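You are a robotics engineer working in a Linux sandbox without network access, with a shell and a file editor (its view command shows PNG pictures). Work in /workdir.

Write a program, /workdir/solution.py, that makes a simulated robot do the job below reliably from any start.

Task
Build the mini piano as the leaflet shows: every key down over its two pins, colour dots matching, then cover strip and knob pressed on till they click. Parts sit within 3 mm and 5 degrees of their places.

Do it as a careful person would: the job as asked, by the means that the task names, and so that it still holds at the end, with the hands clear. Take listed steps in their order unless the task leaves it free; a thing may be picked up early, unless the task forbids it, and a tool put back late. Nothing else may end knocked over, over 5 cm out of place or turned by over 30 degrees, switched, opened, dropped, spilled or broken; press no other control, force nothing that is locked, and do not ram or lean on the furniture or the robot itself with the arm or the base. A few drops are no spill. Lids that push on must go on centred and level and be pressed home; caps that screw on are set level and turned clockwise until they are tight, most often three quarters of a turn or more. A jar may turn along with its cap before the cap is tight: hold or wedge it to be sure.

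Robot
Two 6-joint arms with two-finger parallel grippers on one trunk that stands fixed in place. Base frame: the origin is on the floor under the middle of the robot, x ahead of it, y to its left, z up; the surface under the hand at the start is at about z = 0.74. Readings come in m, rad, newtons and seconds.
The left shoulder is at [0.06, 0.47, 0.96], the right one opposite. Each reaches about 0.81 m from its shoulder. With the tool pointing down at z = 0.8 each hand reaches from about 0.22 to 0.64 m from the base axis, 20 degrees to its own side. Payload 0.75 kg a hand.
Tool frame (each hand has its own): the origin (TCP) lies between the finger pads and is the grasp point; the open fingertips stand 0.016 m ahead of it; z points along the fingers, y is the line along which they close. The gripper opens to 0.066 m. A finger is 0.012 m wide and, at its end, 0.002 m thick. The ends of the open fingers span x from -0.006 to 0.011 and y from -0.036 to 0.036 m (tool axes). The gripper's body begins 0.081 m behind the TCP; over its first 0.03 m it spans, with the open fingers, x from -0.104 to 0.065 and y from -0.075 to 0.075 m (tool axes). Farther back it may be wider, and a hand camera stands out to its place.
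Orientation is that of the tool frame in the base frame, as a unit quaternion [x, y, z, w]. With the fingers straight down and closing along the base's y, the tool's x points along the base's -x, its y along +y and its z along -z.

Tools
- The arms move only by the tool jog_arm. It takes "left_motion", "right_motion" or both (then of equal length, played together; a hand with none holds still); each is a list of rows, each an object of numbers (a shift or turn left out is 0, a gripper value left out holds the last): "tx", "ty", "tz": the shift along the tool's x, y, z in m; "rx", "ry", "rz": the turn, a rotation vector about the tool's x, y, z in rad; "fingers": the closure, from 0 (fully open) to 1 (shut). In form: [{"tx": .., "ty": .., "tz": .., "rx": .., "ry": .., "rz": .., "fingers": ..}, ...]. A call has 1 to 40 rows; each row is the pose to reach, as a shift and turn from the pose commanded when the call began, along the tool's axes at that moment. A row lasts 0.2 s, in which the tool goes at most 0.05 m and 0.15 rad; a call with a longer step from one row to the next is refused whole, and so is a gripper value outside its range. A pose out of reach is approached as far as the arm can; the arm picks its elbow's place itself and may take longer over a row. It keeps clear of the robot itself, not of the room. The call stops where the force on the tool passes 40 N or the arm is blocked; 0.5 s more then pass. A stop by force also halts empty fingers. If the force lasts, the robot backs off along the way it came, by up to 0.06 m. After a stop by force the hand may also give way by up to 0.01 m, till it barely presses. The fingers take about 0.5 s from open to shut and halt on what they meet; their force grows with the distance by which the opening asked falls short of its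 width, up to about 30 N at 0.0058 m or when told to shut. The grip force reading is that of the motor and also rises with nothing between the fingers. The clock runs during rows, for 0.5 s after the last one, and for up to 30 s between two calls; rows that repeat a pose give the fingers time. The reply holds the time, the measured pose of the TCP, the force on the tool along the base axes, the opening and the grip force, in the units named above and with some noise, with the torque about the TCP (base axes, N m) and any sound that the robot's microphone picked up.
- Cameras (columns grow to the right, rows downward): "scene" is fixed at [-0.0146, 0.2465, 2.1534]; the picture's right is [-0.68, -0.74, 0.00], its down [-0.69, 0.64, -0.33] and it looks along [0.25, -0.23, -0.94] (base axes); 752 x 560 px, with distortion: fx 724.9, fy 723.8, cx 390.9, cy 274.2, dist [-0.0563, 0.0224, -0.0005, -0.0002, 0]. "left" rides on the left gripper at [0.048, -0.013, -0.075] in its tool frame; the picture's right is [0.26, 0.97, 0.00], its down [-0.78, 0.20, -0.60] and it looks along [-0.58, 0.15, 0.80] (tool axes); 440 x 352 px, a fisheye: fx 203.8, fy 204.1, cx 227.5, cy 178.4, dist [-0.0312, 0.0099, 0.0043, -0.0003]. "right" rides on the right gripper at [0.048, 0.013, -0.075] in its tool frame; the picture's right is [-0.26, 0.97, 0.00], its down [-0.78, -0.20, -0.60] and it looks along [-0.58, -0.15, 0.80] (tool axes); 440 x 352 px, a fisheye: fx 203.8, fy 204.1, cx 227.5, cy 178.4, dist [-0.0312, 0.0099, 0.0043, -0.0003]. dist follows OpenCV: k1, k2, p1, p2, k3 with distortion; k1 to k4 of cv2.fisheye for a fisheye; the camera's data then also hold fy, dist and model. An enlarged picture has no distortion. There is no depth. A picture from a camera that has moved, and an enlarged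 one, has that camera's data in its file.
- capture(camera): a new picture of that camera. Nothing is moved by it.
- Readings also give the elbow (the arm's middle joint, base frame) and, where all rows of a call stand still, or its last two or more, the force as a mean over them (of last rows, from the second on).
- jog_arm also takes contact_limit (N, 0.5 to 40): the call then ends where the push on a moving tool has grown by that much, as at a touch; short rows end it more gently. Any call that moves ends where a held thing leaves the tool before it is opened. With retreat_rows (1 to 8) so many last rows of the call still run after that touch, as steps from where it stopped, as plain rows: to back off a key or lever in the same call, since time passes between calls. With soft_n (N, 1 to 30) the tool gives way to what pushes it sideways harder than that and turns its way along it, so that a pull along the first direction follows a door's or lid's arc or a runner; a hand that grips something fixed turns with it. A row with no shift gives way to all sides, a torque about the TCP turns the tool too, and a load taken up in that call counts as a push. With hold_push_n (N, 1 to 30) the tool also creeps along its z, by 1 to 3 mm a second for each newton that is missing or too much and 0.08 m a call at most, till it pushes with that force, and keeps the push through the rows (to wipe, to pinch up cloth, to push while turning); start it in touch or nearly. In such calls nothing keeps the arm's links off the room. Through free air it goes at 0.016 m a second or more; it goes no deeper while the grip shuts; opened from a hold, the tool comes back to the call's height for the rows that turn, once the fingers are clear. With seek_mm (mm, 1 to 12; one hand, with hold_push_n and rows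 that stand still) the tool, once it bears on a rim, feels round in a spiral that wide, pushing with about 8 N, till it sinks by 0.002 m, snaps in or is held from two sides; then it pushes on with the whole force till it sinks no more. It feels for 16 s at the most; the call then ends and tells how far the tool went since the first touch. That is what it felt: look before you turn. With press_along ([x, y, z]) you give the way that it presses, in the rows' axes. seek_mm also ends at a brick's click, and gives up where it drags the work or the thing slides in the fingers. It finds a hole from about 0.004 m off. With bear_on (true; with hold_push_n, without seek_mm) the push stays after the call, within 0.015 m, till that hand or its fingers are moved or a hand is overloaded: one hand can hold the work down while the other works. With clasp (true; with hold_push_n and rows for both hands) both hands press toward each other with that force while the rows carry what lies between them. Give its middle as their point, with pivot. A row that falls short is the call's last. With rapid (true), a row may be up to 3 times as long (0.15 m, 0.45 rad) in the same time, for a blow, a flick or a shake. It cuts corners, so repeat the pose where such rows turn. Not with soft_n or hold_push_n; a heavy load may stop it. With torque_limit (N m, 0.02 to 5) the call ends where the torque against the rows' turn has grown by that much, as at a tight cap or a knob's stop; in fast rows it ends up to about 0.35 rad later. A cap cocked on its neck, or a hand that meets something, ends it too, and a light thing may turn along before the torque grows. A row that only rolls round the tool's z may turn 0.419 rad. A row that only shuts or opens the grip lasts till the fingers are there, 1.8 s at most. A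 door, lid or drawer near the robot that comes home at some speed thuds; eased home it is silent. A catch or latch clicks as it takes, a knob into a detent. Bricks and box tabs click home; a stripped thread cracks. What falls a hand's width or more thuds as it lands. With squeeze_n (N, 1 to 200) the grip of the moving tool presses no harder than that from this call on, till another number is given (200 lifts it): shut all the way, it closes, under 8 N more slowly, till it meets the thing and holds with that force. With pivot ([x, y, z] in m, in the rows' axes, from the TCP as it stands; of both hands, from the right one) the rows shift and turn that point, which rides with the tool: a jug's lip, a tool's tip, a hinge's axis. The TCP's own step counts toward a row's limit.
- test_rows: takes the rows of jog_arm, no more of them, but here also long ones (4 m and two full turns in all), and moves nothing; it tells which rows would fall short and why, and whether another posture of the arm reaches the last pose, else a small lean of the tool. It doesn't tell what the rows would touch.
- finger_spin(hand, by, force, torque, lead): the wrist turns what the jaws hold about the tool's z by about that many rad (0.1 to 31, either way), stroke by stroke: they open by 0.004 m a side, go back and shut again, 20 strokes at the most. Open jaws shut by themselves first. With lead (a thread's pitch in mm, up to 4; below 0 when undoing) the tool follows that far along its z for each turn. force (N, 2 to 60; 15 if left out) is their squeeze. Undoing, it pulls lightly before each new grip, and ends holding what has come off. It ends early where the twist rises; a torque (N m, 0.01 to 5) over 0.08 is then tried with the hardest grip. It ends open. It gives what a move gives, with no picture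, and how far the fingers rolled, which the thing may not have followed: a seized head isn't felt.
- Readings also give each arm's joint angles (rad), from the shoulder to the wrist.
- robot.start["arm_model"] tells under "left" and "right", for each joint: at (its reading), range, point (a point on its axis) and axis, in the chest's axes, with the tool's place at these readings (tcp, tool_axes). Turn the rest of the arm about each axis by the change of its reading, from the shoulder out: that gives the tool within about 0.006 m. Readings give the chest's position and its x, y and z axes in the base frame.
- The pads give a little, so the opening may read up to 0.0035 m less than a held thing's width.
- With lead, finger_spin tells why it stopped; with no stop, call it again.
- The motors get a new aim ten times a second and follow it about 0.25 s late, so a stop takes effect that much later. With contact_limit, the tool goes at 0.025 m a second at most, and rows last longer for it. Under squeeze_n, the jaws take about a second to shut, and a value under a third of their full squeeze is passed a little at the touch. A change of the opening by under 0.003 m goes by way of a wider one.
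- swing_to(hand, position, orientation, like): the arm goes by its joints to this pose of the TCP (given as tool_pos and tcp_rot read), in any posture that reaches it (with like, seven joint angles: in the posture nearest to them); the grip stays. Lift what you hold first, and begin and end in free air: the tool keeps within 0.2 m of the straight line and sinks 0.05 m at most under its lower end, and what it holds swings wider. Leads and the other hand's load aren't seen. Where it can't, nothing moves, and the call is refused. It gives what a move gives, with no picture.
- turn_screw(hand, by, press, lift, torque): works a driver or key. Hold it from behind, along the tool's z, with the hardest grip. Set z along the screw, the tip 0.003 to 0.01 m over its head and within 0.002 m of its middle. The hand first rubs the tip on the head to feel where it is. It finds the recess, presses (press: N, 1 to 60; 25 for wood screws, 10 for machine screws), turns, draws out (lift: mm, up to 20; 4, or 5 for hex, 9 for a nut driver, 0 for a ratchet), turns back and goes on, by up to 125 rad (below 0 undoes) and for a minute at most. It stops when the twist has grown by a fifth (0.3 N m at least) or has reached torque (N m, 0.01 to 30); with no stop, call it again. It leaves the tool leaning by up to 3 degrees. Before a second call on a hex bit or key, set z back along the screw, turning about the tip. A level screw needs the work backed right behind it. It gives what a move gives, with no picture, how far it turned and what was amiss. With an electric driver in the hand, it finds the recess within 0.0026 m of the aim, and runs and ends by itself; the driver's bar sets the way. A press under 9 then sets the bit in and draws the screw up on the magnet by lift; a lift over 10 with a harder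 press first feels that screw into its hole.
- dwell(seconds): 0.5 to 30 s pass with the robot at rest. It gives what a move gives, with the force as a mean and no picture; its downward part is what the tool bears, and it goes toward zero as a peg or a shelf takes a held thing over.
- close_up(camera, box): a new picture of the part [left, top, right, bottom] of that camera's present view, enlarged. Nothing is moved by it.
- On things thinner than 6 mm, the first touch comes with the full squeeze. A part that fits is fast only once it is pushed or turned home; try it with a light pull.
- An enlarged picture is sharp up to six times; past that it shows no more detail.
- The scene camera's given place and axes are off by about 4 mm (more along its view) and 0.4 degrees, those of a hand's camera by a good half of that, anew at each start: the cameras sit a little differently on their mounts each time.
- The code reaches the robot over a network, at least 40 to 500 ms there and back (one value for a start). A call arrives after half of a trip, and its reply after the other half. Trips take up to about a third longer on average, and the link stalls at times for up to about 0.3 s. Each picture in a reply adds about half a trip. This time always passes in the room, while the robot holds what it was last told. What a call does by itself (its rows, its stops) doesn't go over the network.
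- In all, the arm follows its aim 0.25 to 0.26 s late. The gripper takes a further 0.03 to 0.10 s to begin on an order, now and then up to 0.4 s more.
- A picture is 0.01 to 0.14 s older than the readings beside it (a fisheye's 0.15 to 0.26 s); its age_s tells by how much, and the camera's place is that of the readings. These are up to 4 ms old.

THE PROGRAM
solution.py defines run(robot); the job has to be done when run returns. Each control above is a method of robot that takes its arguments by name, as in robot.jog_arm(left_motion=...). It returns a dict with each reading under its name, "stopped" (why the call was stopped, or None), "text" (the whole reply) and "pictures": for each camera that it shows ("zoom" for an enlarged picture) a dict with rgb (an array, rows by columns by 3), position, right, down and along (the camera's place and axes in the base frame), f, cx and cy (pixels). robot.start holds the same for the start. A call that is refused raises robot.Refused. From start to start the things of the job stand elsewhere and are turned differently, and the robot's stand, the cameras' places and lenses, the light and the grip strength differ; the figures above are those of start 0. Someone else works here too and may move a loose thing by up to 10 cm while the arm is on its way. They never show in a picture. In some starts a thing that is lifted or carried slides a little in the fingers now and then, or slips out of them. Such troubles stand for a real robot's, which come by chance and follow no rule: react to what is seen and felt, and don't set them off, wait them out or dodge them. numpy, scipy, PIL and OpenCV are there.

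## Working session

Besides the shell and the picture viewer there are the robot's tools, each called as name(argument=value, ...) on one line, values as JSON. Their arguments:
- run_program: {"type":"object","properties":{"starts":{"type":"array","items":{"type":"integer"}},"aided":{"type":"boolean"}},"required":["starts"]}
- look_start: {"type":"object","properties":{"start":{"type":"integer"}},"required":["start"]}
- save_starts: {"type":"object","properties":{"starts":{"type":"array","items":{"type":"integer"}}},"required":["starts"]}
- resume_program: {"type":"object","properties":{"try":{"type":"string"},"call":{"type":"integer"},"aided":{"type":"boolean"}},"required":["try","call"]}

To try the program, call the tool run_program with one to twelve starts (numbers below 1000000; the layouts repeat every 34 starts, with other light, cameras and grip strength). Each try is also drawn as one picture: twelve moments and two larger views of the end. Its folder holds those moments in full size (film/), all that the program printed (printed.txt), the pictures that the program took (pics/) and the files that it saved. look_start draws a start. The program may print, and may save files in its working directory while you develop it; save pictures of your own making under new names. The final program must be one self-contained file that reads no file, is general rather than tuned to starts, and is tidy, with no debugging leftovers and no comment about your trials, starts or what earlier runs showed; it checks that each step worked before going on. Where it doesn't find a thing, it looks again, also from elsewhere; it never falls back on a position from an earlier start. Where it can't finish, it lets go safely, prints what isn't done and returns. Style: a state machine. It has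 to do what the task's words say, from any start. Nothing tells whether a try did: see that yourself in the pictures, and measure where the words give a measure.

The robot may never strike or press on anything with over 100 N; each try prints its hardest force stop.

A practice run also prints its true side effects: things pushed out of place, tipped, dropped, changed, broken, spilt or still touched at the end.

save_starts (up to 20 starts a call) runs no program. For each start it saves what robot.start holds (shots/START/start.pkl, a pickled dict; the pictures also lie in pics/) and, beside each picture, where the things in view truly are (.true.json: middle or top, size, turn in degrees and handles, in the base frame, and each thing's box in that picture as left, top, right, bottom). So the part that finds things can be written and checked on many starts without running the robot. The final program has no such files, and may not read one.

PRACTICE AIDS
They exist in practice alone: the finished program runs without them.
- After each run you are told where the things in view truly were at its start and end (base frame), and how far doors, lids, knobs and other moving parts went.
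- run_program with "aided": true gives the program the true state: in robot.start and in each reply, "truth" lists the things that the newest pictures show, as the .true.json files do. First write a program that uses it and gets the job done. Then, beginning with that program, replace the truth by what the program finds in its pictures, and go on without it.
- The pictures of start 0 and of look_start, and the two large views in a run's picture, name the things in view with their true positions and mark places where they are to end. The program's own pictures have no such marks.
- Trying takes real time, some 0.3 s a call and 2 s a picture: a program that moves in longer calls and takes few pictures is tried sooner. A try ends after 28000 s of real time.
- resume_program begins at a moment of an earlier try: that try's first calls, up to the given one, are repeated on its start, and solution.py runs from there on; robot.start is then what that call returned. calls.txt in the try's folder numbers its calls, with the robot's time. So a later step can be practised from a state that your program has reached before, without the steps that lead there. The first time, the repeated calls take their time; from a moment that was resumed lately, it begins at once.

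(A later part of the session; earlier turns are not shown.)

```bash
cd /workdir && cat src/40_tracker.py src/45_finder.py src/55_bench.py
```

```text
# ---------------------------------------------------------------- fitting outlines to a picture

def hidden(points, eye, solids):
    ray = unit(eye - points)
    points = points + 1.2 * MM * ray
    length = np.linalg.norm(eye - points, axis=1)
    blocked = np.zeros(len(points), bool)
    for planes in solids:
        rate = ray @ planes[:, :3].T + 1e-12
        reach = -(points @ planes[:, :3].T + planes[:, 3]) / rate
        blocked |= np.where(rate < 0, reach, 0).max(1).clip(0) < np.where(rate > 0, reach, 9).min(1).clip(0, length)
    return blocked


def seen_edges(view, shape, T, covers=()):
    """The edges in sight with the thing at T in the camera: the edges, their points, and outward steps."""
    edges, eye = shape.edges, inverse(T)[:3, 3]
    ray = unit(eye - edges['point'])
    outward = unit(np.cross(edges['along'], ray))
    points = edges['point'] + edges['radius'][:, None] * outward
    facing = lambda name: (edges[name] * ray).sum(1)
    keep = ((facing('face') > edges['least']) | ~edges['face'].any(1)) & (facing('beyond') < 0.04)
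    keep &= (np.abs(facing('along')) < 0.93) & view.shows(view.pixels(apply(T, points)))
    edges, points, outward = edges[keep], points[keep], outward[keep]
    keep = ~hidden(points + 0.4 * MM * outward, eye, shape.solids)
    for side in (2, -2):
        inside = apply(T, points + side * outward * np.linalg.norm(eye - points, axis=1)[:, None] / view.f[0])
        keep &= ~hidden(inside, np.zeros(3), covers)
    return edges[keep], points[keep], outward[keep]


def edge_pixels(view, T, edges, points, outward):
    """Pixels of edge points, and the outward normals there."""
    uv = view.pixels(apply(T, points))
    normal = unit(view.pixels(apply(T, points + 1e-4 * edges['along'])) - uv)[:, ::-1] * (-1, 1)
    side = ((view.pixels(apply(T, points + 1e-4 * outward)) - uv) * normal).sum(1)
    return uv, normal * np.sign(side)[:, None]


def weigh(change, colour):
    return np.where(colour.any(-1), (change * colour).sum(-1), 0.6 * np.linalg.norm(change, axis=-1))


def find_edges(view, uv, normal, colour, reach):
    """Offsets along the normals to the best step of the right colour, and how clear each is."""
    steps = np.arange(-2 * int(reach + 2), 2 * int(reach + 2) + 1) * 0.5
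    strip = sample(view.smooth, uv[:, None] + normal[:, None] * steps[:, None])
    drop, level = weigh(strip[:, :-4] - strip[:, 4:], colour[:, None]), strip.max(2)
    contrast = (drop / (level[:, :-4] / 2 + level[:, 4:] / 2 + 12))[:, 1:-1]
    contrast = contrast * ((drop[:, 1:-1] >= drop[:, :-2]) & (drop[:, 1:-1] > drop[:, 2:]))
    steps = steps[3:-3]
    best = (np.minimum(contrast, 0.4) * np.exp(-(steps / reach) ** 2)).argmax(1)
    row = np.arange(len(best))
    a, b, c = (drop[row, best + i] for i in range(3))
    offset = steps[best] + np.clip(0.25 * (a - c) / np.minimum(a - 2 * b + c, -1e-6), -0.5, 0.5)
    return offset, np.clip((contrast[row, best] - 0.04) / 0.12, 0, 1)


class Fit:
    """The pose T of a shape in a camera, refined from `start`.

    It is expected at `guess`, within `spread`: shifts along the shape's axes, then turns about `pivot`.
    `share` is the part of the visible outline that the picture bears out.
    """

    def __init__(self, view, shape, guess, spread, covers=(), pivot=(0, 0, 0), reaches=(4, 2.5, 2), start=None):
        to_pivot = np.eye(6)
        to_pivot[:3, 3:] = np.cross(np.eye(3), pivot).T
        stiffness = to_pivot.T @ np.diag(np.array(spread, float) ** -2) @ to_pivot
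        self.T = guess if start is None else start
        self.share, self.merit, self.count, self.information = 0.0, 0.0, 0, np.zeros((6, 6))
        for reach in reaches:
            edges, points, outward = seen_edges(view, shape, self.T, covers)
            if len(edges) < 8:
                self.share = self.merit = 0.0
                return
            uv, normal = edge_pixels(view, self.T, edges, points, outward)
            offset, clarity = find_edges(view, uv, normal, edges['colour'], reach)
            J = np.stack([((view.pixels(apply(nudge(self.T, step), points)) - uv) * normal).sum(1)
                          for step in np.eye(6) * 1e-5], 1) / 1e-5
            away, twist = twist_between(guess, self.T), np.zeros(6)
            for scale in (1, 0.6, 0.4, 0.3):
                weight = edges['trust'] * clarity / edges['noise'] ** 2
                weight /= (1 + ((offset - J @ twist) / scale / reach) ** 2) ** 2
                self.information = J.T @ (J * weight[:, None])
                twist = np.linalg.solve(self.information + stiffness, J.T @ (weight * offset) - stiffness @ away)
            self.T = nudge(self.T, twist)
            self.matched = (np.abs(offset - J @ twist) < 1) & (clarity > 0.2)
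            self.uv, self.count = uv + normal * (J @ twist)[:, None], len(edges)
            self.share = np.average(self.matched, weights=edges['trust'])
            self.merit = self.share ** 2 * edges['trust'].sum() * np.exp(-away @ stiffness @ away / 60)


def support(view, shape, T, rival, covers):
    """How many edge points bear out pose T where a rival pose would put them elsewhere."""
    edges, points, outward = seen_edges(view, shape, T, covers)
    if not len(edges):
        return 0
    uv, normal = edge_pixels(view, T, edges, points, outward)
    offset, clarity = find_edges(view, uv, normal, edges['colour'], 2)
    apart = np.abs(((view.pixels(apply(rival, points)) - uv) * normal).sum(1)) > 2
    return np.sum(apart & (np.abs(offset) < 1) & (clarity > 0.3))


def refutes(view, shape, new, old, covers):
    """Whether the picture speaks clearly for the new fit against the old."""
    return support(view, shape, new.T, old.T, covers) > 1.7 * support(view, shape, old.T, new.T, covers) + 5


def likely_poses(view, shape, T, ranges, covers, pivot):
    """Of the poses within `ranges` of T, the few unlike ones whose outline has the most contrast."""
    seen = seen_edges(view, shape, T, covers)
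    if len(seen[0]) < 8 or not np.any(ranges):
        return [T]
    edges, points, outward = (array[::len(array) // 130 + 1] for array in seen)
    uv, normal = edge_pixels(view, T, edges, points, outward)
    pivot = shift(*pivot)
    moved = lambda twists: (T @ pivot @ pose(Rotation.from_rotvec(twists[:, 3:]).as_matrix(), twists[:, :3])
                            @ inverse(pivot))
    travel = np.linalg.norm(view.pixels(apply(moved(np.eye(6) * 1e-4), points)) - uv, axis=-1).mean(1) / 1e-4
    counts = np.array(ranges) * travel / 2.6
    while np.prod(2 * np.ceil(counts) + 1) > 20000:
        counts *= 0.93
    guesses = moved(grid(*[np.arange(-n, n + 1) * limit / max(n, 1) for n, limit in zip(np.ceil(counts), ranges)]))
    scores = []
    for some in np.array_split(guesses.astype(np.float32), len(guesses) // 1000 + 1):
        uv = view.pixels(apply(some, points))
        change = weigh(sample(view.evened, uv - 2 * normal) - sample(view.evened, uv + 2 * normal), edges['colour'])
        scores.append(change.clip(-0.3, 0.3) @ edges['trust'])
    ranked, likely = guesses[np.argsort(-np.concatenate(scores))[:300]], []
    while len(ranked) and len(likely) < 3:
        likely.append(ranked[0])
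        uv = view.pixels(apply(ranked, points))
        ranked = ranked[np.linalg.norm(uv - uv[0], axis=-1).mean(1) > 3.5]
    return likely


def best_of(fits):
    return max(fits, key=lambda fit: fit.merit)


def search(view, shape, T, ranges, spread, covers=(), pivot=None, reaches=(4, 2.5, 2)):
    """The best fit within `ranges` of T: shifts along the shape's axes, then turns about `pivot`."""
    pivot = shape.edges['point'].mean(0) if pivot is None else pivot
    return best_of(Fit(view, shape, T, spread, covers, pivot, reaches, start)
                   for start in likely_poses(view, shape, T, ranges, covers, pivot))
# ---------------------------------------------------------------- finding things on the table

CELL = 2.5 * MM
MAP_CORNER = np.array([0.1, -0.85])
MAP_SIZE = (320, 600)
MAP_XY = MAP_CORNER + CELL * np.moveaxis(np.indices(MAP_SIZE), 0, -1)


def stamp(rectangles, yaw):
    """A kernel that averages over rectangles, given in millimetres, turned by yaw."""
    half = int(max(np.hypot(max(-x0, x1), max(-y0, y1)) for x0, x1, y0, y1 in rectangles) * MM / CELL) + 1
    x, y = np.tensordot(about(2, -yaw)[:2, :2], np.mgrid[-half:half + 1, -half:half + 1] * CELL / MM, 1)
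    inside = lambda v, low, high: np.clip(np.minimum(v - low, high - v) * MM / CELL + 0.5, 0, 1)
    kernel = sum(inside(x, x0, x1) * inside(y, y0, y1) for x0, x1, y0, y1 in rectangles)
    return (kernel / kernel.sum()).astype(np.float32)


def bar_pattern(length, width, gap):
    """A bar, and the four sides of a border round it."""
    x, y = length / 2, width / 2
    return ([(-x, x, -y, y)], [(-x, x, y + gap, y + gap + 7)], [(-x, x, -y - gap - 7, -y - gap)],
            [(x + gap, x + gap + 10, -y, y)], [(-x - gap - 10, -x - gap, -y, y)])


def peaks(feature, pattern, yaws, least, apart):
    """Poses, best first, at which a feature fills the pattern's first region and none of its others."""
    best, heading = np.zeros(MAP_SIZE, np.float32), np.zeros(MAP_SIZE)
    for yaw in yaws:
        inside, *around = (cv2.filter2D(feature, -1, stamp(region, yaw)) for region in pattern)
        score = inside - np.max(around, 0) / 2 - np.mean(around, 0)
        heading[score > best] = yaw
        best = np.maximum(best, score)
    while best.max() > least:
        cell = np.unravel_index(best.argmax(), MAP_SIZE)
        T = upright(*MAP_XY[cell], heading[cell])
        yield T
        best[np.all(np.abs((MAP_XY - T[:2, 3]) @ T[:2, :2]) < np.array(apart) * MM, -1)] = 0


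class TopView:
    """A picture laid out flat at some height, and compared with the table's own colour."""

    def __init__(self, view, camera, height, covers=()):
        points = apply(inverse(camera), np.dstack([MAP_XY, np.full(MAP_SIZE, TABLE_Z + height)]))
        uv = view.pixels(points)
        steep = camera[2, 3] - TABLE_Z > 0.4 * np.linalg.norm(points, axis=-1)
        self.seen = view.shows(uv) & (points[..., 2] > 0) & steep
        self.seen[self.seen] = ~hidden(points[self.seen], np.zeros(3), covers)
        logs = np.log(sample(view.rgb.astype(np.float32), uv) + 8)
        middle = self.seen & (np.abs(MAP_XY - (0.42, -0.15)) < (0.2, 0.45)).all(-1)
        ground = np.median(logs[middle if middle.any() else self.seen], 0)
        for tolerance in (0.3, 0.2, 0.15):
            self.compare(logs - ground)
            weight = (self.seen & (np.abs(self.light) < tolerance) & (self.tint < 0.1))[..., None] + 1e-3
            blurred = cv2.GaussianBlur(np.dstack([np.where(weight > 1, logs, ground) * weight, weight])[::4, ::4],
                                       (0, 0), 5)
            ground = cv2.resize(blurred[..., :3] / blurred[..., 3:], MAP_SIZE[::-1])
        self.compare(logs - ground)
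        self.bare = self.seen & (np.abs(self.light + 0.05) < 0.25) & (self.tint < 0.12)

    def compare(self, change):
        self.light = change.mean(-1)
        self.tint = np.linalg.norm(change - self.light[..., None], axis=-1)
        self.redness = change[..., 0] - change[..., 1:].mean(-1)

    def ramp(self, value, low, high):
        return (np.clip((value - low) / (high - low), 0, 1) * self.seen).astype(np.float32)

    def white(self):
        return self.ramp(self.light, 0.15, 0.45)

    def dark(self):
        return self.ramp(-self.light, 0.08, 0.5) * self.ramp(-self.tint, -0.4, -0.2)

    def red(self):
        return self.ramp(self.redness, 0.3, 0.7)


def read_dot(view, bar):
    """Which key a white bar in the camera is, and where its dot lies along the bar's axes."""
    patch = grid(np.arange(-76, 77, 1.5), np.arange(-13.5, 14, 1.5), [KEY_HEIGHT]) * MM
    rgb = sample(view.smooth, view.pixels(apply(bar, patch))[None])[0]
    rgb /= np.median(rgb[np.argsort(-rgb.min(1))[:300]], 0) + 1
    chroma = rgb - rgb.mean(1, keepdims=True)
    vivid = np.argsort(-np.linalg.norm(chroma, axis=1))[:45]
    colour = np.median(rgb[vivid], 0)
    dots = np.array(list(DOTS.values())) / KEY_WHITE
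    hue = unit(dots - dots.mean(1, keepdims=True)) - unit(colour - colour.mean())
    unlike = np.linalg.norm(hue, axis=1) + 0.5 * np.linalg.norm(dots - colour, axis=1)
    index = unlike.argmin() if np.ptp(colour) > 0.15 else None
    return index, np.median(patch[vivid], 0)
# ---------------------------------------------------------------- the table and what is in the way

FRAME_MIDDLE = np.array([-56.5, 15.0, 20.0]) * MM
FRAME_BLOCKS = [(-137, 24, -112, 142, 0, 26), (-137, 24, 95, 142, 0, 46), (-137, 24, -112, -95, 0, 46),
                (-106, 24, -96, 96, 0, 36), (-3, 3, -96, 96, 0, 42), (1, 7, 101, 107, 0, 56),
                (1, 7, -107, -101, 0, 56), (-92, -86, 116, 122, 0, 57)]
BASE_PLATE_X, BASE_PLATE_HEIGHT = 0.178, 0.07
FINGER_POINTS = np.array([(x * (5 + 0.33 * up), side * (0.01 + out * (2 + 0.48 * up)), -up)
                          for up in (0, 8, 18, 32, 45, 56, 66) for x in (-1, 0, 1)
                          for side in (-1, 1) for out in (0, 1) if out or up < 40]) * MM
BODY_POINTS = np.array([(x, y, -90) for x in (-25, 30) for y in (-75, -38, 0, 38, 75)]
                       + [(x, y, z) for x, z in ((60, -88), (-60, -105), (-105, -110), (-119, -137), (-79, -162))
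                          for y in (-25, 0, 25)] + rectangle(-50, 50, -50, 50, -200)) * MM


def hand_points(opening):
    """Points on the outside of the hand, from between its fingertips."""
    return np.r_[FINGER_POINTS + np.sign(FINGER_POINTS) * (0, opening / 2, 0), BODY_POINTS]


def spread_out(T, points):
    """The x, y and z of many points at many poses."""
    rows = np.moveaxis(T[..., :3, :], -2, 0)
    flat = rows.reshape(-1, 4).astype(np.float32) @ np.c_[points, np.ones(len(points))].T.astype(np.float32)
    return flat.reshape(rows.shape[:-1] + (len(points),))


def cells(x, y):
    return tuple(np.clip((value - float(corner)) / CELL + 0.5, 0, size - 1).astype(np.int32)
                 for value, corner, size in zip((x, y), MAP_CORNER, MAP_SIZE))


def footprint(corners):
    mask = np.zeros(MAP_SIZE, np.uint8)
    cv2.fillConvexPoly(mask, cv2.convexHull(np.stack(cells(*corners.T[:2])[::-1], -1)), 1)
    return mask > 0


def disc(width):
    return cv2.getStructuringElement(cv2.MORPH_ELLIPSE, (round(width / CELL) | 1,) * 2)


def grown(image, by):
    return cv2.dilate(image.astype(np.float32), disc(2 * by))


def clearance(heights, T, points):
    """How far the lowest of the points, at each pose, stays over a map of heights."""
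    batches = (spread_out(some, points) for some in np.array_split(T.reshape(-1, 4, 4), len(T) // 4000 + 1))
    return np.concatenate([(z - heights[cells(x, y)]).min(-1) for x, y, z in batches]) - TABLE_Z


class Bench:
    """What is known of the table: the frame, the parts, what else stands up, and where it is bare."""

    def __init__(self):
        self.parts = make_parts()
        self.frame, self.empty_frame = None, frame_shape()
        self.fixed = np.where(MAP_XY[..., 0] < BASE_PLATE_X - 5 * MM, BASE_PLATE_HEIGHT, 0.0)
        self.seen, self.bare = np.zeros(MAP_SIZE, bool), np.zeros(MAP_SIZE, bool)
        self.false_spots = []

    def frame_corners(self):
        return apply(self.frame, np.array(sum(box(*FRAME_BLOCKS[0]), [])) * MM)

    def piano(self, without=None):
        """The frame's shape with the parts fitted so far."""
        shape = self.empty_frame
        for part in self.parts:
            if part.placed and part is not without:
                shape = shape.join(part.shape, part.seat, 0.3)
        return shape

    def missing(self):
        return [part for part in self.parts if not part.placed]

    def unfound(self):
        return [part for part in self.missing() if part.pose is None]

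    def due(self):
        """The parts of the leaflet's next step."""
        return [part for part in self.missing() if part.step == self.missing()[0].step]

    def heights(self, without=None, frame=True, margin=2.5 * MM):
        things = [apply(part.pose, part.corners) for part in self.missing()
                  if part is not without and part.pose is not None]
        if frame and self.frame is not None:
            things += [apply(self.frame, np.array(sum(box(*block), [])) * MM) for block in FRAME_BLOCKS]
            things += [apply(self.frame @ part.seat, part.corners) for part in self.parts if part.placed]
        heights = self.fixed.copy()
        for corners in things:
            np.maximum(heights, corners[:, 2].max() - TABLE_Z, out=heights, where=footprint(corners))
        return grown(heights, margin)
```

```bash
cd /workdir && cat src/60_planner.py src/65_survey.py src/70_moves.py tails/dev.py
```

```text
# ---------------------------------------------------------------- choosing arms, grips and spots

HOVER = 0.06
RELAY_COST, DETOUR_COST = 3.0, 7.0


def meets_base(arm, q):
    """Whether the robot would refuse postures: it keeps the open hand off its base plate."""
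    T = arm.shoulder @ forward(q) @ TCP_TO_TIP
    near = T[..., 0, 3] < BASE_PLATE_X + 0.16
    x, _, z = spread_out(T[near], hand_points(FULL_OPENING))
    near[near] = np.maximum(x - BASE_PLATE_X, z - TABLE_Z - BASE_PLATE_HEIGHT).min(-1) < 3 * MM
    return near


def strain(arm, T):
    """How awkward it is for an arm to come down to poses; infinite where it cannot."""
    cost = np.full(T.shape[:-2], np.inf)
    wrist = T[..., :3, 3] - T[..., :3, 2] * (WRIST_TO_TCP + TCP_TO_TIP[2, 3])
    near = np.linalg.norm(wrist - arm.shoulder[:3, 3], axis=-1) < 0.63
    low, high = arm.solve(T[near]), arm.solve(shift(z=HOVER) @ T[near])
    able = arm.allows(low, 1) & arm.allows(high, 1)
    able[able] = ~meets_base(arm, low[able])
    over = lambda value, easy, span: np.maximum(0, (value - easy) / span) ** 2
    cost[near] = np.where(able, over(-high[:, 2], -0.95, 0.4) + over(-low[:, 4], -0.55, 0.3)
                          + over(np.abs(low[:, 5]), 2.75, 0.25), np.inf)
    return cost


def grip_costs(arm, part, where, grips, heights):
    """For each of the part's poses and each grip: the least cost over its symmetries, and the tip's pose."""
    T = where[..., None, None, :, :] @ (part.turns @ grips['tip'][:, None])
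    cost = strain(arm, T) + grips['cost'][:, None]
    for opening in np.unique(grips['opening']):
        able = np.isfinite(cost) & (grips['opening'] == opening)[:, None]
        room = clearance(heights, T[able], hand_points(opening))
        cost[able] += np.where(room > 1 * MM, np.maximum(0, 1 - room / (4 * MM)), np.inf)
    best = cost.argmin(-1)[..., None]
    return np.take_along_axis(cost, best, -1)[..., 0], np.take_along_axis(T, best[..., None, None], -3)[..., 0, :, :]


class Plan:
    """An arm brings a part from `source` to `goal`. The `way` is 'seat', 'relay' or 'drag'."""

    def __init__(self, cost, way, arm, part, grip, take, put):
        self.cost, self.way, self.arm, self.part = cost, way, arm, part
        self.grip, self.opening = grip['tip'].copy(), grip['opening']
        self.source, self.goal = take @ inverse(self.grip), put @ inverse(self.grip)


def seat_costs(bench, arm, part, grips):
    cost, T = grip_costs(arm, part, bench.frame @ part.seat, grips, bench.heights(part, frame=False))
    poor_view = isinstance(part, BlackKey) & (grips['tip'][:, 0, 0] < 0)
    return 2 * cost - grips['cost'] + 0.7 * poor_view, T


def direct_plans(bench, arms, part):
    for arm in arms:
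        take_cost, take = grip_costs(arm, part, part.pose, part.grips, bench.heights(part))
        put_cost, put = seat_costs(bench, arm, part, part.grips)
        best = np.argmin(take_cost + put_cost)
        yield Plan(take_cost[best] + put_cost[best], 'seat', arm, part, part.grips[best], take[best], put[best])


def spare_room(bench, part, spots):
    """How much bare table there is round the part at each of the poses."""
    free = bench.bare | (grown(footprint(apply(part.pose, part.corners)), 0.015) > 0)
    free &= bench.heights(part, margin=0) == 0
    room = cv2.distanceTransform(free.astype(np.uint8), cv2.DIST_L2, 5) * CELL
    ends = (part.length - part.width) / 2 + 4 * MM
    axis = part.middle + np.linspace(-ends, ends, 9)[:, None] * (1, 0, 0)
    return room[cells(*spread_out(spots, axis)[:2])].min(-1) - part.width / 2


def onward_costs(bench, arms, part, spots):
    """The cost of getting the part from each of the spots to its seat."""
    heights = bench.heights(part)
    return np.min([(grip_costs(arm, part, spots, part.grips, heights)[0]
                    + np.minimum(seat_costs(bench, arm, part, part.grips)[0], DETOUR_COST)).min(-1)
                   for arm in arms], 0)


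class Relay:
    """Free spots on the table from which a part can go on to its seat."""

    def __init__(self, bench, arms, part):
        self.part, self.heights = part, bench.heights(part)
        x, y = bench.frame[:2, 3]
        yaws = np.arange(24 // len(part.turns)) * np.pi / 12
        spots = upright(*grid(np.arange(0.22, x + 0.17, 0.018), y + np.arange(-0.33, 0.45, 0.018), yaws).T)
        spots = spots @ shift(*-part.middle[:2])
        room = spare_room(bench, part, spots)
        spots, room = spots[room > 9 * MM], room[room > 9 * MM]
        costs = onward_costs(bench, arms, part, spots) + np.maximum(0, 2 - room / (10 * MM))
        self.spots, self.costs = spots[np.isfinite(costs)], costs[np.isfinite(costs)]

    def plans(self, arm, grips, take, take_cost):
        """The best plan, if any, for an arm that takes the part with one of the grips."""
        if len(grips) and len(self.spots):
            put_cost, put = grip_costs(arm, self.part, self.spots, grips, self.heights)
            way = np.linalg.norm(put[..., :3, 3] - take[:, :3, 3], axis=-1)
            cost = RELAY_COST + self.costs[:, None] + put_cost - grips['cost'] + take_cost + 2 * way
            spot, grip = np.unravel_index(cost.argmin(), cost.shape)
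            yield Plan(cost[spot, grip], 'relay', arm, self.part, grips[grip], take[grip], put[spot, grip])


def relay_plans(bench, arms, part):
    relay = Relay(bench, arms, part)
    for arm in arms:
        cost, take = grip_costs(arm, part, part.pose, part.spare_grips, relay.heights)
        kinds = (part.spare_grips['tip'][:, 0, [0, 2, 3]] / (9, 0.4, 0.06) + (0.5, 0, 0)).round()
        order = np.argsort(cost)[:np.isfinite(cost).sum()]
        few = order[np.sort(np.unique(kinds[order], axis=0, return_index=True)[1])[:12]]
        yield from relay.plans(arm, part.spare_grips[few], take[few], cost[few])


def drag_plans(bench, arms, part):
    """Plans that slide a flat part, under the open fingertips, out of a place where it cannot be gripped."""
    y, yaw, lean = grid(np.array([-0.3, 0, 0.3]) * part.width, [-np.pi / 2, np.pi / 2], np.arange(-2, 3) / 4).T
    grips = np.zeros(len(y), GRIP)
    grips['tip'] = hand_down(np.c_[0 * y, y, part.height + 5.2 * MM * np.abs(lean)], yaw, lean)
    grips['opening'], grips['cost'] = FULL_OPENING, np.abs(lean) + 30 * np.abs(y)
    moves = grid(np.arange(-0.08, 0.081, 0.004), np.arange(-0.2, 0.21, 0.025), [-0.16, -0.08, 0, 0.08, 0.16])
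    path = upright(*np.moveaxis(np.r_[part.pose[:2, 3], yaw_of(part.pose)] + moves * [[[0.6]], [[1]]], -1, 0))
    free = (spare_room(bench, part, path) > [[0], [5 * MM]]).all(0)
    spots = path[1, free]
    onward = np.max([onward_costs(bench, arms, part, shift(x) @ spots) for x in (-4 * MM, 4 * MM)], 0)
    onward += np.linalg.norm(moves[free] * (10, 10, 3), axis=1)
    for arm in arms if free.any() else ():
        take_cost, take = grip_costs(arm, part, part.pose, grips, bench.heights(part))
        grip = take_cost.argmin()
        put = spots @ inverse(part.pose) @ take[grip]
        cost = RELAY_COST + 1 + take_cost[grip] + onward + strain(arm, put)
        yield Plan(cost.min(), 'drag', arm, part, grips[grip], take[grip], put[cost.argmin()])


def cheapest(plans):
    return min((plan for plan in plans if np.isfinite(plan.cost)), key=lambda plan: plan.cost, default=None)


def next_plan(bench, arms, parts):
    """A plan for one of the parts; those that can go straight to their seats come first."""
    direct = [list(direct_plans(bench, arms, part)) for part in parts]
    for plan in filter(None, map(cheapest, direct)):
        if plan.cost < RELAY_COST + 1:
            return plan
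    for part, plans in zip(parts, direct):
        plans += relay_plans(bench, arms, part)
        if isinstance(part, Cover):
            plans += drag_plans(bench, arms, part)
        if cheapest(plans):
            return cheapest(plans)
    return None
# ---------------------------------------------------------------- taking stock of the table

HALF_TURNS = np.arange(24) * np.pi / 24
FRAME_PATTERN = ([(-78, 78, 81, 126), (-78, 78, -126, -111), (72, 80, -110, 80)], [(-55, 30, -95, 65)],
                 [(-78, 78, 140, 150), (-78, 78, -150, -140), (94, 104, -120, 120)])
ON_TABLE = (0.01, 0.01, 0.001, 0.004, 0.004, 0.1)
NEAR_TABLE = (0.01, 0.01, 0.004, 0.008, 0.008, 0.1)
SAME, FLIP = np.eye(4), pose(about(2, np.pi))


def level(T):
    return upright(*T[:2, 3], yaw_of(T))


def large_patches(mask, area):
    count, labels, stats, _ = cv2.connectedComponentsWithStats(mask.astype(np.uint8))
    return [labels == i for i in range(1, count) if stats[i, cv2.CC_STAT_AREA] * CELL ** 2 > area]


class Survey:
    """Finds things in one picture. `enlarge`, if given, makes a closer picture of a box of it."""

    def __init__(self, bench, view, camera, covers, enlarge=None):
        self.bench, self.view, self.camera, self.covers, self.enlarge = bench, view, camera, covers, enlarge
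        self.top = TopView(view, camera, 15 * MM, covers)

    def closer(self, point):
        """The best picture to be had of a point, and that camera's pose."""
        if self.enlarge is None:
            return self.view, self.camera
        local = apply(inverse(self.camera), point)
        half = np.array([0.26, 0.195]) * self.view.f[0] / np.linalg.norm(local)
        middle = np.clip(self.view.pixels(local), half, self.view.size - 1 - half)
        view = self.enlarge(np.r_[middle - half, middle + half].round().astype(int).tolist())
        return view, view.T

    def measure(self, view, camera, shape, poses, span=12 * MM):
        """The share and the pose of the best fit near any of the poses."""
        covers = [planes @ inverse(self.camera) @ camera for planes in self.covers]
        spread = ON_TABLE if self.enlarge else NEAR_TABLE
        fit = best_of(search(view, shape, inverse(camera) @ T, (span, span, 0, 0, 0, 0.1), spread, covers)
                      for T in poses)
        in_sight = len(seen_edges(view, shape, fit.T)[0])
        return fit.share * min(1, 1.8 * fit.count / (in_sight + 1)), level(camera @ fit.T)

    def find_frame(self):
        red = TopView(self.view, self.camera, 40 * MM, self.covers).red()
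        for spot in islice(peaks(red, FRAME_PATTERN, np.arange(48) * np.pi / 24, 0.25, (100, 100)), 3):
            share, T = self.measure(*self.closer(spot[:3, 3]), self.bench.piano(),
                                    [spot @ shift(*-FRAME_MIDDLE[:2])], 0.015)
            if share > 0.5:
                self.bench.frame = T
                return True
        return False

    def table(self):
        """The bare table round the frame."""
        wide = cv2.morphologyEx((self.top.bare & (self.bench.fixed == 0)).astype(np.uint8), cv2.MORPH_OPEN, disc(0.015))
        patches = [patch for patch in large_patches(wide, 0.002) if MAP_XY[patch, 0].max() > self.bench.frame[0, 3] - 0.12]
        return np.any(patches + [footprint(self.bench.frame_corners())], 0)

    def map_surroundings(self):
        """Enters the walls to the right and behind, and the leaflets that lean back on the table."""
        top, bench = self.top, self.bench
        table = MAP_XY[self.table()]
        walls = (MAP_XY[..., 1] < table[:, 1].min()) | (MAP_XY[..., 0] > table[:, 0].max())
        bench.fixed = np.maximum(bench.fixed, 1.0 * (walls & top.seen))
        paper = ((top.light > 0.25) & (top.tint < 0.3) & top.seen & ~walls).astype(np.float32)
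        for patch in large_patches(cv2.blur(paper, (24, 24)) > 0.42, 0.015):
            sheet = footprint(MAP_XY[patch])
            if not (sheet & footprint(bench.frame_corners())).any():
                behind = np.cumsum(sheet, 0) > 0
                bench.fixed = np.maximum(bench.fixed, np.minimum(0.26, 1.6 * CELL * np.cumsum(behind, 0)))

    def candidates(self, feature, pattern, yaws, least, apart, most):
        """Likely spots that lie in the open, and not where a part is already known to be."""
        bench = self.bench
        shut = (bench.fixed > BASE_PLATE_HEIGHT) | footprint(bench.frame_corners())
        shut |= np.linalg.norm(MAP_XY - bench.frame[:2, 3], axis=-1) > 0.65
        for part in bench.missing():
            if part.pose is not None:
                shut |= grown(footprint(apply(part.pose, part.corners)), 6 * MM) > 0
        border = grid(np.linspace(-1, 1, 9), (-1, 1), [0]) * (pattern[0][0][1], pattern[1][0][3], 0) * MM
        spots = islice(peaks(feature * ~shut, pattern, yaws, least, apart), 4 * most + 4)
        return islice((spot for spot in spots if self.top.bare[cells(*spread_out(spot, border)[:2])].mean() > 0.35
                       and all(np.hypot(*(point - spot[:3, 3])[:2]) > 0.02 for point in bench.false_spots)), 2 * most + 2)

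    def find_white_keys(self, wanted):
        top, found = self.top, []
        feature = np.maximum(top.white() * top.ramp(-top.tint, -0.4, -0.25),
                             top.ramp(top.tint, 0.2, 0.4) * (1 - top.red()))
        for spot in self.candidates(feature, bar_pattern(126, 11, 14), HALF_TURNS, 0.4, (100, 16), len(wanted)):
            view, camera = self.closer(spot[:3, 3])
            index, dot = read_dot(view, inverse(camera) @ spot)
            for key in [key for key in wanted if key.index == index]:
                T = spot @ shift(*dot[:2]) @ (FLIP if dot[0] > 0 else SAME) @ place_mm(109, -head_offset(index), 0)
                found.append((*self.measure(view, camera, key.shape, [T], 6 * MM), key))
            if sum(share > 0.85 for share, _, _ in found) >= len(wanted):
                break
        for share, T, key in sorted(found, key=lambda item: item[0]):
            if share > 0.55:
                key.pose = T

    def find_alike(self, wanted, feature, pattern, yaws, least, apart, poses, least_share):
        """Gives the best places found to parts of one kind, from left to right."""
        part, found = wanted[0], []
        for spot in self.candidates(feature, pattern, yaws, least, apart, len(wanted)):
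            found.append(self.measure(*self.closer(spot[:3, 3]), part.shape,
                                      [spot @ turn @ shift(*-part.middle[:2]) for turn in poses]))
            if sum(share > 0.8 for share, _ in found) >= len(wanted):
                break
        best = []
        for share, T in sorted(found, key=lambda item: -item[0]):
            if share > least_share and all(np.linalg.norm(apply(T - other, part.middle)) > 0.01 for other in best):
                best.append(T)
        for part, T in zip(wanted, sorted(best[:len(wanted)], key=lambda T: -T[1, 3])):
            part.pose = T

    def find_parts(self):
        top, bench = self.top, self.bench
        bench.seen |= top.seen
        bench.bare[top.seen] = self.table()[top.seen]
        unfound = lambda kind: [part for part in bench.unfound() if isinstance(part, kind)]
        if unfound(WhiteKey):
            self.find_white_keys(unfound(WhiteKey))
        if unfound(Cover):
            self.find_alike(unfound(Cover), top.red(), bar_pattern(216, 30, 14), HALF_TURNS, 0.3, (150, 40), [SAME], 0.5)
        if unfound(Knob):
            self.find_alike(unfound(Knob), top.white(), bar_pattern(9, 9, 8), [0], 0.3, (20, 20), [SAME], 0.7)
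        if unfound(BlackKey):
            self.find_alike(unfound(BlackKey), top.dark(), bar_pattern(88, 12, 14), HALF_TURNS, 0.12, (75, 20),
                            [SAME, FLIP], 0.7)
# ---------------------------------------------------------------- getting about

LOOK_RAY = np.array([-np.sin(0.26), 0, np.cos(0.26)])
TRAVEL_ROOM = 0.025


def travel(bench, arm, T, load=None, held=None, **how):
    """Takes the hand to T over whatever is on the table, with a part `load` at pose `held` in it."""
    start, goal, points = arm.q, arm.posture(T), hand_points(FULL_OPENING)
    if load is not None:
        points = np.r_[points, apply(held, load.corners), apply(held, (load.corners + load.middle * (1, 0, 0)) / 2)]
    heights = bench.heights(load, margin=0.012)
    room = lambda q: clearance(heights, arm.tip(q), points).min()
    needed = min(TRAVEL_ROOM, room(start), room(goal)) - 4 * MM
    up, down = arm.raised(start, 0.05), arm.raised(goal, 0.05)
    middle = (start + goal) / 2
    middle[1:5] = backward(hand_down((0.36, 0, -0.02), np.pi))[1:5]
    best, most = None, -np.inf
    for stops in ([], [up], [down], [up, down], [up, middle, down]):
        postures = [start] + stops + [goal]
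        least = min(room(route(a, b, 0.02)) for a, b in zip(postures, postures[1:]))
        if least > most:
            best, most = stops, least
        if least > needed:
            break
    for q in best:
        arm.move_joints(q, exact=False, opening=how.get('opening'))
    arm.move_joints(goal, **how)


def viewpoints(bench, arm, point, nearest):
    """Poses from which the hand's camera has a point in plain view, and a cost for each."""
    yaw, lean, distance = grid(np.arange(16) * np.pi / 8, [-0.7, -0.5, -0.3, -0.1, 0.1, 0.3, 0.5],
                               nearest + np.array([0, 0.04, 0.09, 0.15])).T
    T = hand_down((0, 0, 0), yaw, lean)
    T[:, :3, 3] = point - (T[:, :3, :3] @ (arm.mount[:3, 3] + distance[:, None] * LOOK_RAY)[..., None])[..., 0]
    q = arm.solve(T)
    able = arm.allows(q, 3) & (clearance(bench.heights(margin=0.035), T, hand_points(FULL_OPENING)) > 0.05)
    able &= T[:, 0, 3] > BASE_PLATE_X + 0.06
    steepness = -(T[:, :3, :3] @ LOOK_RAY)[:, 2]
    return T, np.where(able, 10 * (distance - nearest) + 3 * (1 - steepness), np.inf)
import pickle,time,traceback,functools
np.set_printoptions(precision=1,suppress=True,linewidth=200)
_T=open('trace.txt','w');LOG=[];FITS=[];_now=[0]
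def tr(*a): _T.write('[%d] %.0fs '%(len(LOG)-1,_now[0])+' '.join(map(str,a))+'\n');_T.flush()
_print=print
def print(*a):
    tr('##',*a)
    if not str(a[0]).endswith((', seat',', relay',', drag','fingers.')): _print(str(a[0])[:110])
def _small(r): return {a:({c:{**p,'rgb':cv2.imencode('.jpg',np.asarray(p['rgb']),[1,97])[1]} for c,p in b.items()} if a=='pictures' and b else b) for a,b in r.items()}
class Rec:
    def __init__(s,robot): s.robot=robot;s.start=robot.start;s.Refused=robot.Refused
    def __getattr__(s,n):
        def f(**k):
            r=getattr(s.robot,n)(**k); LOG.append((n,k,_small(r)));_now[0]=r.get('t',_now[0])
            x=[l for l in r.get('text','').split('\n') if l.startswith(('heard','stopped')) or 'short by' in l]
            if x and n!='test_rows': tr('!!',x)
            return r
        return f
_vi=View.__init__
def _vi2(s,p): _vi(s,p);s.index=len(LOG)-1
View.__init__=_vi2
_search=search
def search(view,*a,**k):
    f=_search(view,*a,**k)
    if hasattr(f,'uv'): FITS.append((view.index,f.uv.astype(np.float32),f.matched,f.T,f.share))
    return f
def _wrap(cls,name,post):
    g=getattr(cls,name)
    @functools.wraps(g)
    def f(s,*a,**k):
        pre={n:getattr(s,n,None) for n in ('held','part_here','frame_here','errors','mount','q')};r=g(s,*a,**k);post(s,r,pre,*a);return r
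    setattr(cls,name,f)
def _tw(a,b): return twist_between(a,b)*1e3
_wrap(Builder,'sight',lambda s,f,p,*a:tr(' sight %.2f/%d'%(f.share,f.count),_tw(s.part_here,s.arm.camera()@f.T),'tip',(inverse(s.arm.camera()@f.T)@s.arm.tip()-s.plan.grip)[:3,3]*1e3))
_wrap(Builder,'follow_load',lambda s,f,p,*a:tr(' load %.2f/%d'%(f.share,f.count),_tw(p['held'],s.held),'at',inverse(s.held)[:3,3]*1e3,'w %.1f'%(s.arm.opening*1e3)))
_wrap(Builder,'follow_frame',lambda s,f,p,*a:tr(' frame %.2f/%d'%(f.share,f.count),_tw(p['frame_here'],s.arm.camera()@f.T)))
_wrap(Builder,'hole_errors',lambda s,e,p,*a:tr(' ERR',None if e is None else e.ravel()*1e3))
_wrap(Arm,'find_fingertips',lambda s,e,p,*a:tr(' tips',e,_tw(inverse(p['mount']),inverse(s.mount))))
_wrap(Arm,'calibrate',lambda s,e,p,f,T,*a:tr(' cal %.2f'%f.share,_tw(T,s.tip(errors=p['errors'])@s.mount@f.T),'->',_tw(T,s.camera()@f.T)))
_ref=refutes
def refutes(view,shape,new,old,covers):
    a,b=support(view,shape,new.T,old.T,covers),support(view,shape,old.T,new.T,covers)
    if a>3 or old.share<.6: tr('  rival %d:%d %.2f:%.2f'%(a,b,new.share,old.share),_tw(old.T,new.T))
    return _ref(view,shape,new,old,covers)
MOVES=[]
_wrap(Arm,'move_joints',lambda s,e,p,goal,*a:MOVES.append((len(LOG)-1,s.side,p['q'],goal,s.q)))
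_wrap(Survey,'find_parts',lambda s,e,p:tr(' unfound',[q.name for q in s.bench.unfound()]))
_wrap(Survey,'measure',lambda s,e,p,v,c,sh,*a:tr('   meas %d %.2f'%(len(sh.edges),e[0]),e[1][:2,3]*1e3))
def _state(s,r,p):
    if r: tr('->',r.__name__,*(['cost %.1f grip'%s.plan.cost,s.plan.grip[:3,3]*1e3,'z',s.plan.grip[:3,2]*10,'x',np.sign(s.plan.grip[0,0]),'src',s.plan.source[:2,3]*1e3,'goal',s.plan.goal[:2,3]*1e3] if r.__name__=='approach' else []))
    if r and HOOK: HOOK(s,r)
HOOK=None
for _n in [n for n in 'survey choose approach grasp drag set_down check_spot line_up find_frame_again lower press release check_seat recover inspect right_part unstick finish'.split() if hasattr(Builder,n)]: _wrap(Builder,_n,_state)
def _dump(robot):
    L=LOG
    pickle.dump((robot.start,L),open('log.pkl','wb'));pickle.dump(FITS,open('fits.pkl','wb'));pickle.dump(MOVES,open('moves.pkl','wb'))
MOST_TROUBLES=10
def _guard(name):
    g=getattr(Builder,name)
    @functools.wraps(g)
    def f(s):
        try: return g(s)
        except (Trouble,s.robot.Refused): raise
        except Exception as e:
            tr('CRASH',traceback.format_exc());raise Trouble('CRASH '+repr(e))
    setattr(Builder,name,f)
for _n in [n for n in 'survey choose approach grasp drag set_down check_spot line_up find_frame_again lower press release check_seat recover inspect right_part unstick finish'.split() if hasattr(Builder,n)]: _guard(_n)
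def HOOK(s,r):
    if r.__name__=='choose' and s.part is not None and not s.part.placed and s.part.handlings>=4:
        print('DEV skip',s.part.name);s.part.placed=True
def run(robot):
    try: Builder(Rec(robot)).run()
    except Exception: _print(''.join(traceback.format_exc().splitlines(True)[-7:]))
    _print('t %.0f cpu %.0f calls %d mem %d'%(_now[0],time.process_time(),len(LOG),__import__('resource').getrusage(0).ru_maxrss/1e3));_dump(robot)
```

```bash
cd /workdir && cat dev/ed.py tmp/tr.sh tmp/seg.sh tmp/stat.py tmp/smoke.py; nproc; free -m
```

```text
def edit(p,*pairs):
    s=open('/workdir/'+p).read()
    for a,b in zip(pairs[::2],pairs[1::2]):
        assert s.count(a)==1,(p,a,s.count(a));s=s.replace(a,b)
    open('/workdir/'+p,'w').write(s)
def between(p,a,b,new):
    s=open('/workdir/'+p).read();i=s.index(a);j=s.index(b,i) if b else len(s);open('/workdir/'+p,'w').write(s[:i]+new+s[j:])
#!/bin/bash
# summary of a run's trace: states and prints only
for d in /workdir/runs/$1*; do echo "== $d"; grep -E '##|!!|CRASH' $d/trace.txt | sed -E 's/ ## / /; s/ arm,//; s/ key:/:/' | cut -c1-${2:-90} | tr '\n' ';'; echo; done
#!/bin/bash
# seg.sh RUN from to : compact trace segment
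awk -v a=$2 -v b=$3 '{i=substr($1,2,length($1)-2)+0} i>=a&&i<=b' /workdir/runs/$1/trace.txt | tr -s ' ' | sed -E 's/\[ /[/g; s/ \]/]/g; s/^\[([0-9]+)\] [0-9]+s/\1/; s/\. / /g; s/\.\]/]/g' | grep -Ev "${4:-zzzz}" | cut -c1-120
# per-handling summary: name way arm | grasp tries, final offset | lower steps, final ERR | seat check
import sys,re,glob,numpy as np
np.set_printoptions(precision=1,suppress=True,linewidth=200)
vec=lambda s:np.array(re.findall(r'-?\d+\.\d*',s),float)
H=[]
for d in sorted(sum([glob.glob('/workdir/runs/%s*'%t) for t in sys.argv[1:]],[])):
    state=None;h=None
    for l in open(d+'/trace.txt'):
        m=re.match(r'\[(\d+)\] \S+ +(\S+)(.*)',l)
        if not m: continue
        i,w,r=int(m[1]),m[2],m[3]
        if w=='##' and ' arm, ' in r: h=dict(run=d.split('/')[-1],i=i,name=r.split()[0].strip(':'),way=r.split()[-1],tips=[],err=[],load=[],slid=0,rival=None,trouble=None,cal=None,sight=[],frame=[]);H.append(h)
        if w=='->': state=r.split()[0]
        if not h: continue
        if w=='sight': h['sight'].append(float(r.split('/')[0]))
        if w=='frame': h['frame'].append(float(r.split('/')[0]))
        if w=='cal' and state=='approach': h['cal']=vec(r.split('[')[1].split(']')[0])
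        if w=='sight' and state=='grasp': h['tips'].append(vec(r.split('tip')[1]))
        if w=='ERR' and state=='lower' and 'None' not in r: h['err'].append(vec(r).reshape(-1,3))
        if w=='load': h['load'].append(float(r.split('/')[0]))
        if w=='##' and 'slid' in r: h['slid']+=1
        if w=='##' and 'Trouble' in r: h['trouble']=r
        if w=='rival' and state=='check_seat': h['rival']=r
if __name__=='__main__':
  for kind in ('black','white','cover','knob'):
    K=[h for h in H if (h['name'] if h['name'] in('black','cover','knob') else 'white')==kind]
    G=[h for h in K if len(h['tips'])>1];L=[h for h in K if h['err']]
    if not G: continue
    print(kind,len(K),'grasp tries',np.bincount([len(h['tips'])-1 for h in G])[1:],'final sd',np.std([h['tips'][-1] for h in G],0),'max',np.abs([h['tips'][-1] for h in G]).max(0),'first',np.mean([h['tips'][1] for h in G],0),np.std([h['tips'][1] for h in G],0))
    print('   lower steps',sorted(len(h['err']) for h in L),'slid',sum(h['slid'] for h in K))
    print('   share pct5/50: sight',np.percentile(sum([h['sight'] for h in K],[]),[2,10,50]).round(2).tolist(),'load',np.percentile(sum([h['load'] for h in K],[]),[2,10,50]).round(2).tolist(),'frame',np.percentile(sum([h['frame'] for h in K],[]),[2,10,50]).round(2).tolist(),'cal max',np.abs([h['cal'] for h in K if h['cal'] is not None]).max(0))
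    print('   seat rivals',[h['rival'].split('[')[0].split()[0]+'@%.0f'%vec(h['rival'].split('[')[1])[2] for h in K if h['rival']])
# smoke test: kinematic fake robot, pictures replayed from a log (nearest posture). python3 tmp/smoke.py RUN maxcalls
import sys,os,pickle,glob,importlib.util,numpy as np,cv2
d=sorted(glob.glob('/workdir/runs/%s*'%sys.argv[1]))[0];st,log=pickle.load(open(d+'/log.pkl','rb'))
os.makedirs('/workdir/tmp/smoke',exist_ok=True);os.chdir('/workdir/tmp/smoke')
sp=importlib.util.spec_from_file_location('S','/workdir/solution.py');S=importlib.util.module_from_spec(sp);sp.loader.exec_module(S)
class Done(BaseException): pass
class R:
    class Refused(Exception): pass
    start=st;i=0;n=0
    def __getattr__(s,name):
        def f(**k):
            s.n+=1
            if s.n>int(sys.argv[2]): raise Done
            key=lambda n,k:(n,k.get('camera'),k.get('hand'),'left_motion' in k)
            order=list(range(s.i,len(log)))+list(range(s.i))
            j=next(j for j in order if key(log[j][0],log[j][1])==key(name,k))
            if j-s.i<4 and j>=s.i: s.i=j+1
            r=dict(log[j][2])
            if r.get('pictures'): r['pictures']={c:{**p,'rgb':cv2.imdecode(p['rgb'],1)} for c,p in r['pictures'].items()}
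            return r
        return f
try: S.run(R())
except Done: print('smoke done')
2
               total        used        free      shared  buff/cache   available
Mem:            3987         284        3794          13          65        3703
Swap:              0           0           0
```

```bash
cd /workdir && bash tmp/tr.sh 019 140 | head -150
```

```text
== /workdir/runs/019_start0
[46] 87s black: right seat;[52] 106s !! ["right hand out of reach, approached as far as the arm can: row 3 (row 3: the arm would meet the robot's body; short by 0.008 ;[52] 106s Trouble in grasp: the right arm was stopped: out of reach;[59] 120s black: right seat;[64] 137s !! ["right hand out of reach, approached as far as the arm can: row 3 (row 3: the arm would meet the robot's body; short by 0.004 ;[64] 137s Trouble in grasp: the right arm was stopped: out of reach;[71] 151s black: right seat;[95] 203s black: right seat;[120] 254s black: right seat;[149] 308s black: right seat;[172] 352s The black key is not down on its seat.;[172] 352s black: right relay;[189] 387s black: right relay;[206] 417s black: right relay;[223] 448s black: right relay;[240] 479s DEV skip black key;[243] 486s black: right seat;[269] 541s Trouble in lower: the black key does not go over its pins;[278] 562s black: right seat;[304] 612s Trouble in lower: the black key does not go over its pins;[313] 633s black: right seat;[347] 698s Trouble in lower: the black key does not go over its pins;[356] 719s DEV skip black key;[356] 719s red: right seat;[384] 767s orange: right seat;[419] 851s yellow: left relay;[436] 887s yellow: right seat;[462] 945s teal: right seat;[471] 963s The teal key has slid in the fingers.;[476] 975s The teal key has slid in the fingers.;[488] 995s blue: right seat;[506] 1032s The blue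 key has slid in the fingers.;[516] 1049s pink: right seat;[542] 1095s green: left relay;[560] 1133s green: right seat;[585] 1186s purple: left relay;[606] 1240s purple: right seat;[625] 1286s The purple key has slid in the fingers.;[641] 1312s cover strip: right relay;[660] 1352s cover strip: right seat;[685] 1402s !! ['heard: snap'];[690] 1409s knob: right seat;[713] 1457s !! ['heard: snap'];[719] 1472s The piano is built.;
== /workdir/runs/019_start10
[29] 57s black: left seat;[57] 99s black: left seat;[92] 188s black: right seat;[101] 204s The black key has slid in the fingers.;[104] 213s The black key has slid in the fingers.;[116] 230s black: right seat;[128] 254s The black key has slid in the fingers.;[144] 285s black: left relay;[165] 328s black: right seat;[194] 384s Trouble in lower: the black key does not go over its pins;[198] 398s The black key has slid in the fingers.;[204] 409s black: right seat;[229] 451s red: left seat;[257] 501s orange: right seat;[293] 563s yellow: left seat;[324] 621s teal: right seat;[360] 686s blue: right seat;[370] 700s Trouble in grasp: the fingers do not get down round the blue key;[376] 712s blue: right seat;[386] 732s Trouble in grasp: the fingers do not get down round the blue key;[392] 744s blue: right seat;[402] 765s Trouble in grasp: the fingers do not get down round the blue key;[408] 777s blue: right seat;[418] 798s Trouble in grasp: the fingers do not get down round the blue key;[424] 810s DEV skip blue key;[424] 810s pink: right seat;[449] 850s green: left relay;[470] 890s green: right seat;[495] 936s purple: left relay;[514] 978s purple: right seat;[527] 1003s !! ['stopped in row 10 (right hand): the held thing left the tool; the commanded pose is now the measured one'];[527] 1003s Trouble in grasp: the right arm was stopped: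 stopped in row 10 (right hand): the held thing left the tool; the commanded pose is;[534] 1014s purple: right seat;[562] 1061s The purple key has slid in the fingers.;[574] 1076s cover strip: right seat;[603] 1125s !! ['heard: snap'];[608] 1132s knob: right seat;[627] 1163s The knob has slid in the fingers.;[629] 1168s !! ['heard: snap'];[635] 1181s The piano is built.;
== /workdir/runs/019_start22
[44] 70s black: left seat;[70] 114s black: left seat;[104] 193s black: right seat;[129] 242s black: right seat;[151] 283s The black key is not down on its seat.;[151] 283s black: left relay;[173] 329s black: right seat;[247] 530s black: right relay;[279] 639s Not fitted: black key, red key, orange key, yellow key, green key, teal key, blue key, purple key, pink key, cover strip, knob.;
== /workdir/runs/019_start28
[69] 181s black: right seat;[94] 238s black: right seat;[122] 293s black: right seat;[144] 353s black: right seat;[158] 391s The black key has slid in the fingers.;[162] 398s The black key has slid in the fingers.;[164] 401s The black key has slid in the fingers.;[170] 412s The black key has slid in the fingers.;[174] 419s The black key has slid in the fingers.;[184] 438s black: left relay;[202] 491s black: right seat;[223] 538s The black key has slid in the fingers.;[256] 631s black: left relay;[273] 668s black: right seat;[279] 688s !! ["right hand out of reach, approached as far as the arm can: row 7 (row 7: the arm would meet the robot's body; short by 0.005;[279] 688s Trouble in grasp: the right arm was stopped: out of reach;[286] 704s black: right seat;[291] 723s !! ["right hand out of reach, approached as far as the arm can: row 6 (row 6: the arm would meet the robot's body; short by 0.003;[291] 723s Trouble in grasp: the right arm was stopped: out of reach;[298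] 738s DEV skip black key;[298] 738s red: left seat;[331] 810s orange: right seat;[356] 866s yellow: left relay;[374] 912s yellow: right seat;[395] 960s The yellow key has slid in the fingers.;[403] 974s The yellow key has slid in the fingers.;[409] 985s The yellow key has slid in the fingers.;[413] 992s Trouble in lower: the yellow key does not go over its pins;[422] 1015s yellow: right seat;[451] 1077s teal: right seat;[462] 1100s The teal key has slid in the fingers.;[466] 1111s The teal key has slid in the fingers.;[476] 1128s blue: right seat;[500] 1178s pink: right seat;[526] 1228s green: left relay;[544] 1272s green: right seat;[569] 1328s purple: left relay;[587] 1375s purple: right seat;[614] 1433s cover strip: right seat;[636] 1483s !! ['heard: snap'];[641] 1491s knob: right seat;[645] 1502s Trouble in grasp: the knob is not under the hand;[651] 1513s knob: right seat;[673] 1561s !! ['heard: snap'];[679] 1576s The piano is built.;
== /workdir/runs/019_start4
[49] 102s black: right seat;[78] 160s black: right seat;[110] 246s black: left relay;[127] 285s black: right seat;[153] 344s black: left relay;[171] 388s black: right seat;[201] 456s black: right relay;[223] 502s black: right seat;[249] 553s orange: right seat;[272] 599s red: left relay;[290] 642s red: right seat;[313] 688s yellow: left relay;[333] 740s yellow: right seat;[358] 791s teal: right seat;[381] 834s blue: right seat;[405] 881s pink: right seat;[427] 923s green: left relay;[445] 968s green: right seat;[472] 1023s purple: left relay;[490] 1067s purple: right seat;[507] 1106s The purple key has slid in the fingers.;[519] 1126s cover strip: right seat;[541] 1179s !! ['heard: snap'];[546] 1186s knob: right seat;[570] 1228s !! ['heard: snap'];[576] 1244s The piano is built.;
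== /workdir/runs/019_start7
[45] 70s black: left seat;[80] 150s black: right seat;[101] 190s black: right seat;[123] 233s black: left relay;[146] 282s black: right seat;[174] 337s black: right relay;[194] 371s black: right seat;[212] 398s The black key has slid in the fingers.;[226] 418s Trouble in lower: the black key does not go over its pins;[236] 438s black: right seat;[260] 479s The black key is not down on its seat.;[291] 561s black: left relay;[326] 661s DEV skip black key;[326] 661s red: left seat;[331] 676s !! ["left hand out of reach, approached as far as the arm can: row 4 (row 4: the arm would meet the robot's body; short by 0.004 ;[331] 676s Trouble in grasp: the left arm was stopped: out of reach;[338] 688s red: left seat;[343] 702s !! ["left hand out of reach, approached as far as the arm can: row 4 (row 4: the arm would meet the robot's body; short by 0.006 ;[343] 702s Trouble in grasp: the left arm was stopped: out of reach;[350] 714s red: left seat;[355] 729s !! ["left hand out of reach, approached as far as the arm can: row 5 (row 5: the arm would meet the robot's body; short by 0.007 ;[355] 729s Trouble in grasp: the left arm was stopped: out of reach;[362] 741s red: left seat;[367] 756s !! ["left hand out of reach, approached as far as the arm can: row 4 (row 4: the arm would meet the robot's body; short by 0.008 ;[367] 756s Trouble in grasp: the left arm was stopped: out of reach;[374] 768s DEV skip red key;[374] 768s orange: right seat;[404] 819s yellow: left relay;[426] 862s yellow: left relay;[447] 890s yellow: left relay;[466] 922s yellow: left relay;[485] 955s DEV skip yellow key;[485] 955s teal: right seat;[508] 996s The teal key has slid in the fingers.;[518] 1010s blue: right seat;[540] 1044s The blue key has slid in the fingers.;[554] 1064s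 pink: right seat;[579] 1106s green: left relay;[598] 1150s green: right seat;[621] 1193s purple: left relay;[639] 1230s purple: right seat;[666] 1276s cover strip: right seat;[689] 1317s !! ['heard: snap'];[694] 1324s knob: right seat;[721] 1362s The knob has slid in the fingers.;[735] 1378s Trouble in lower: the knob does not go over its pins;[744] 1396s knob: left seat;[767] 1442s !! ['heard: snap'];[773] 1456s The piano is built.;
```

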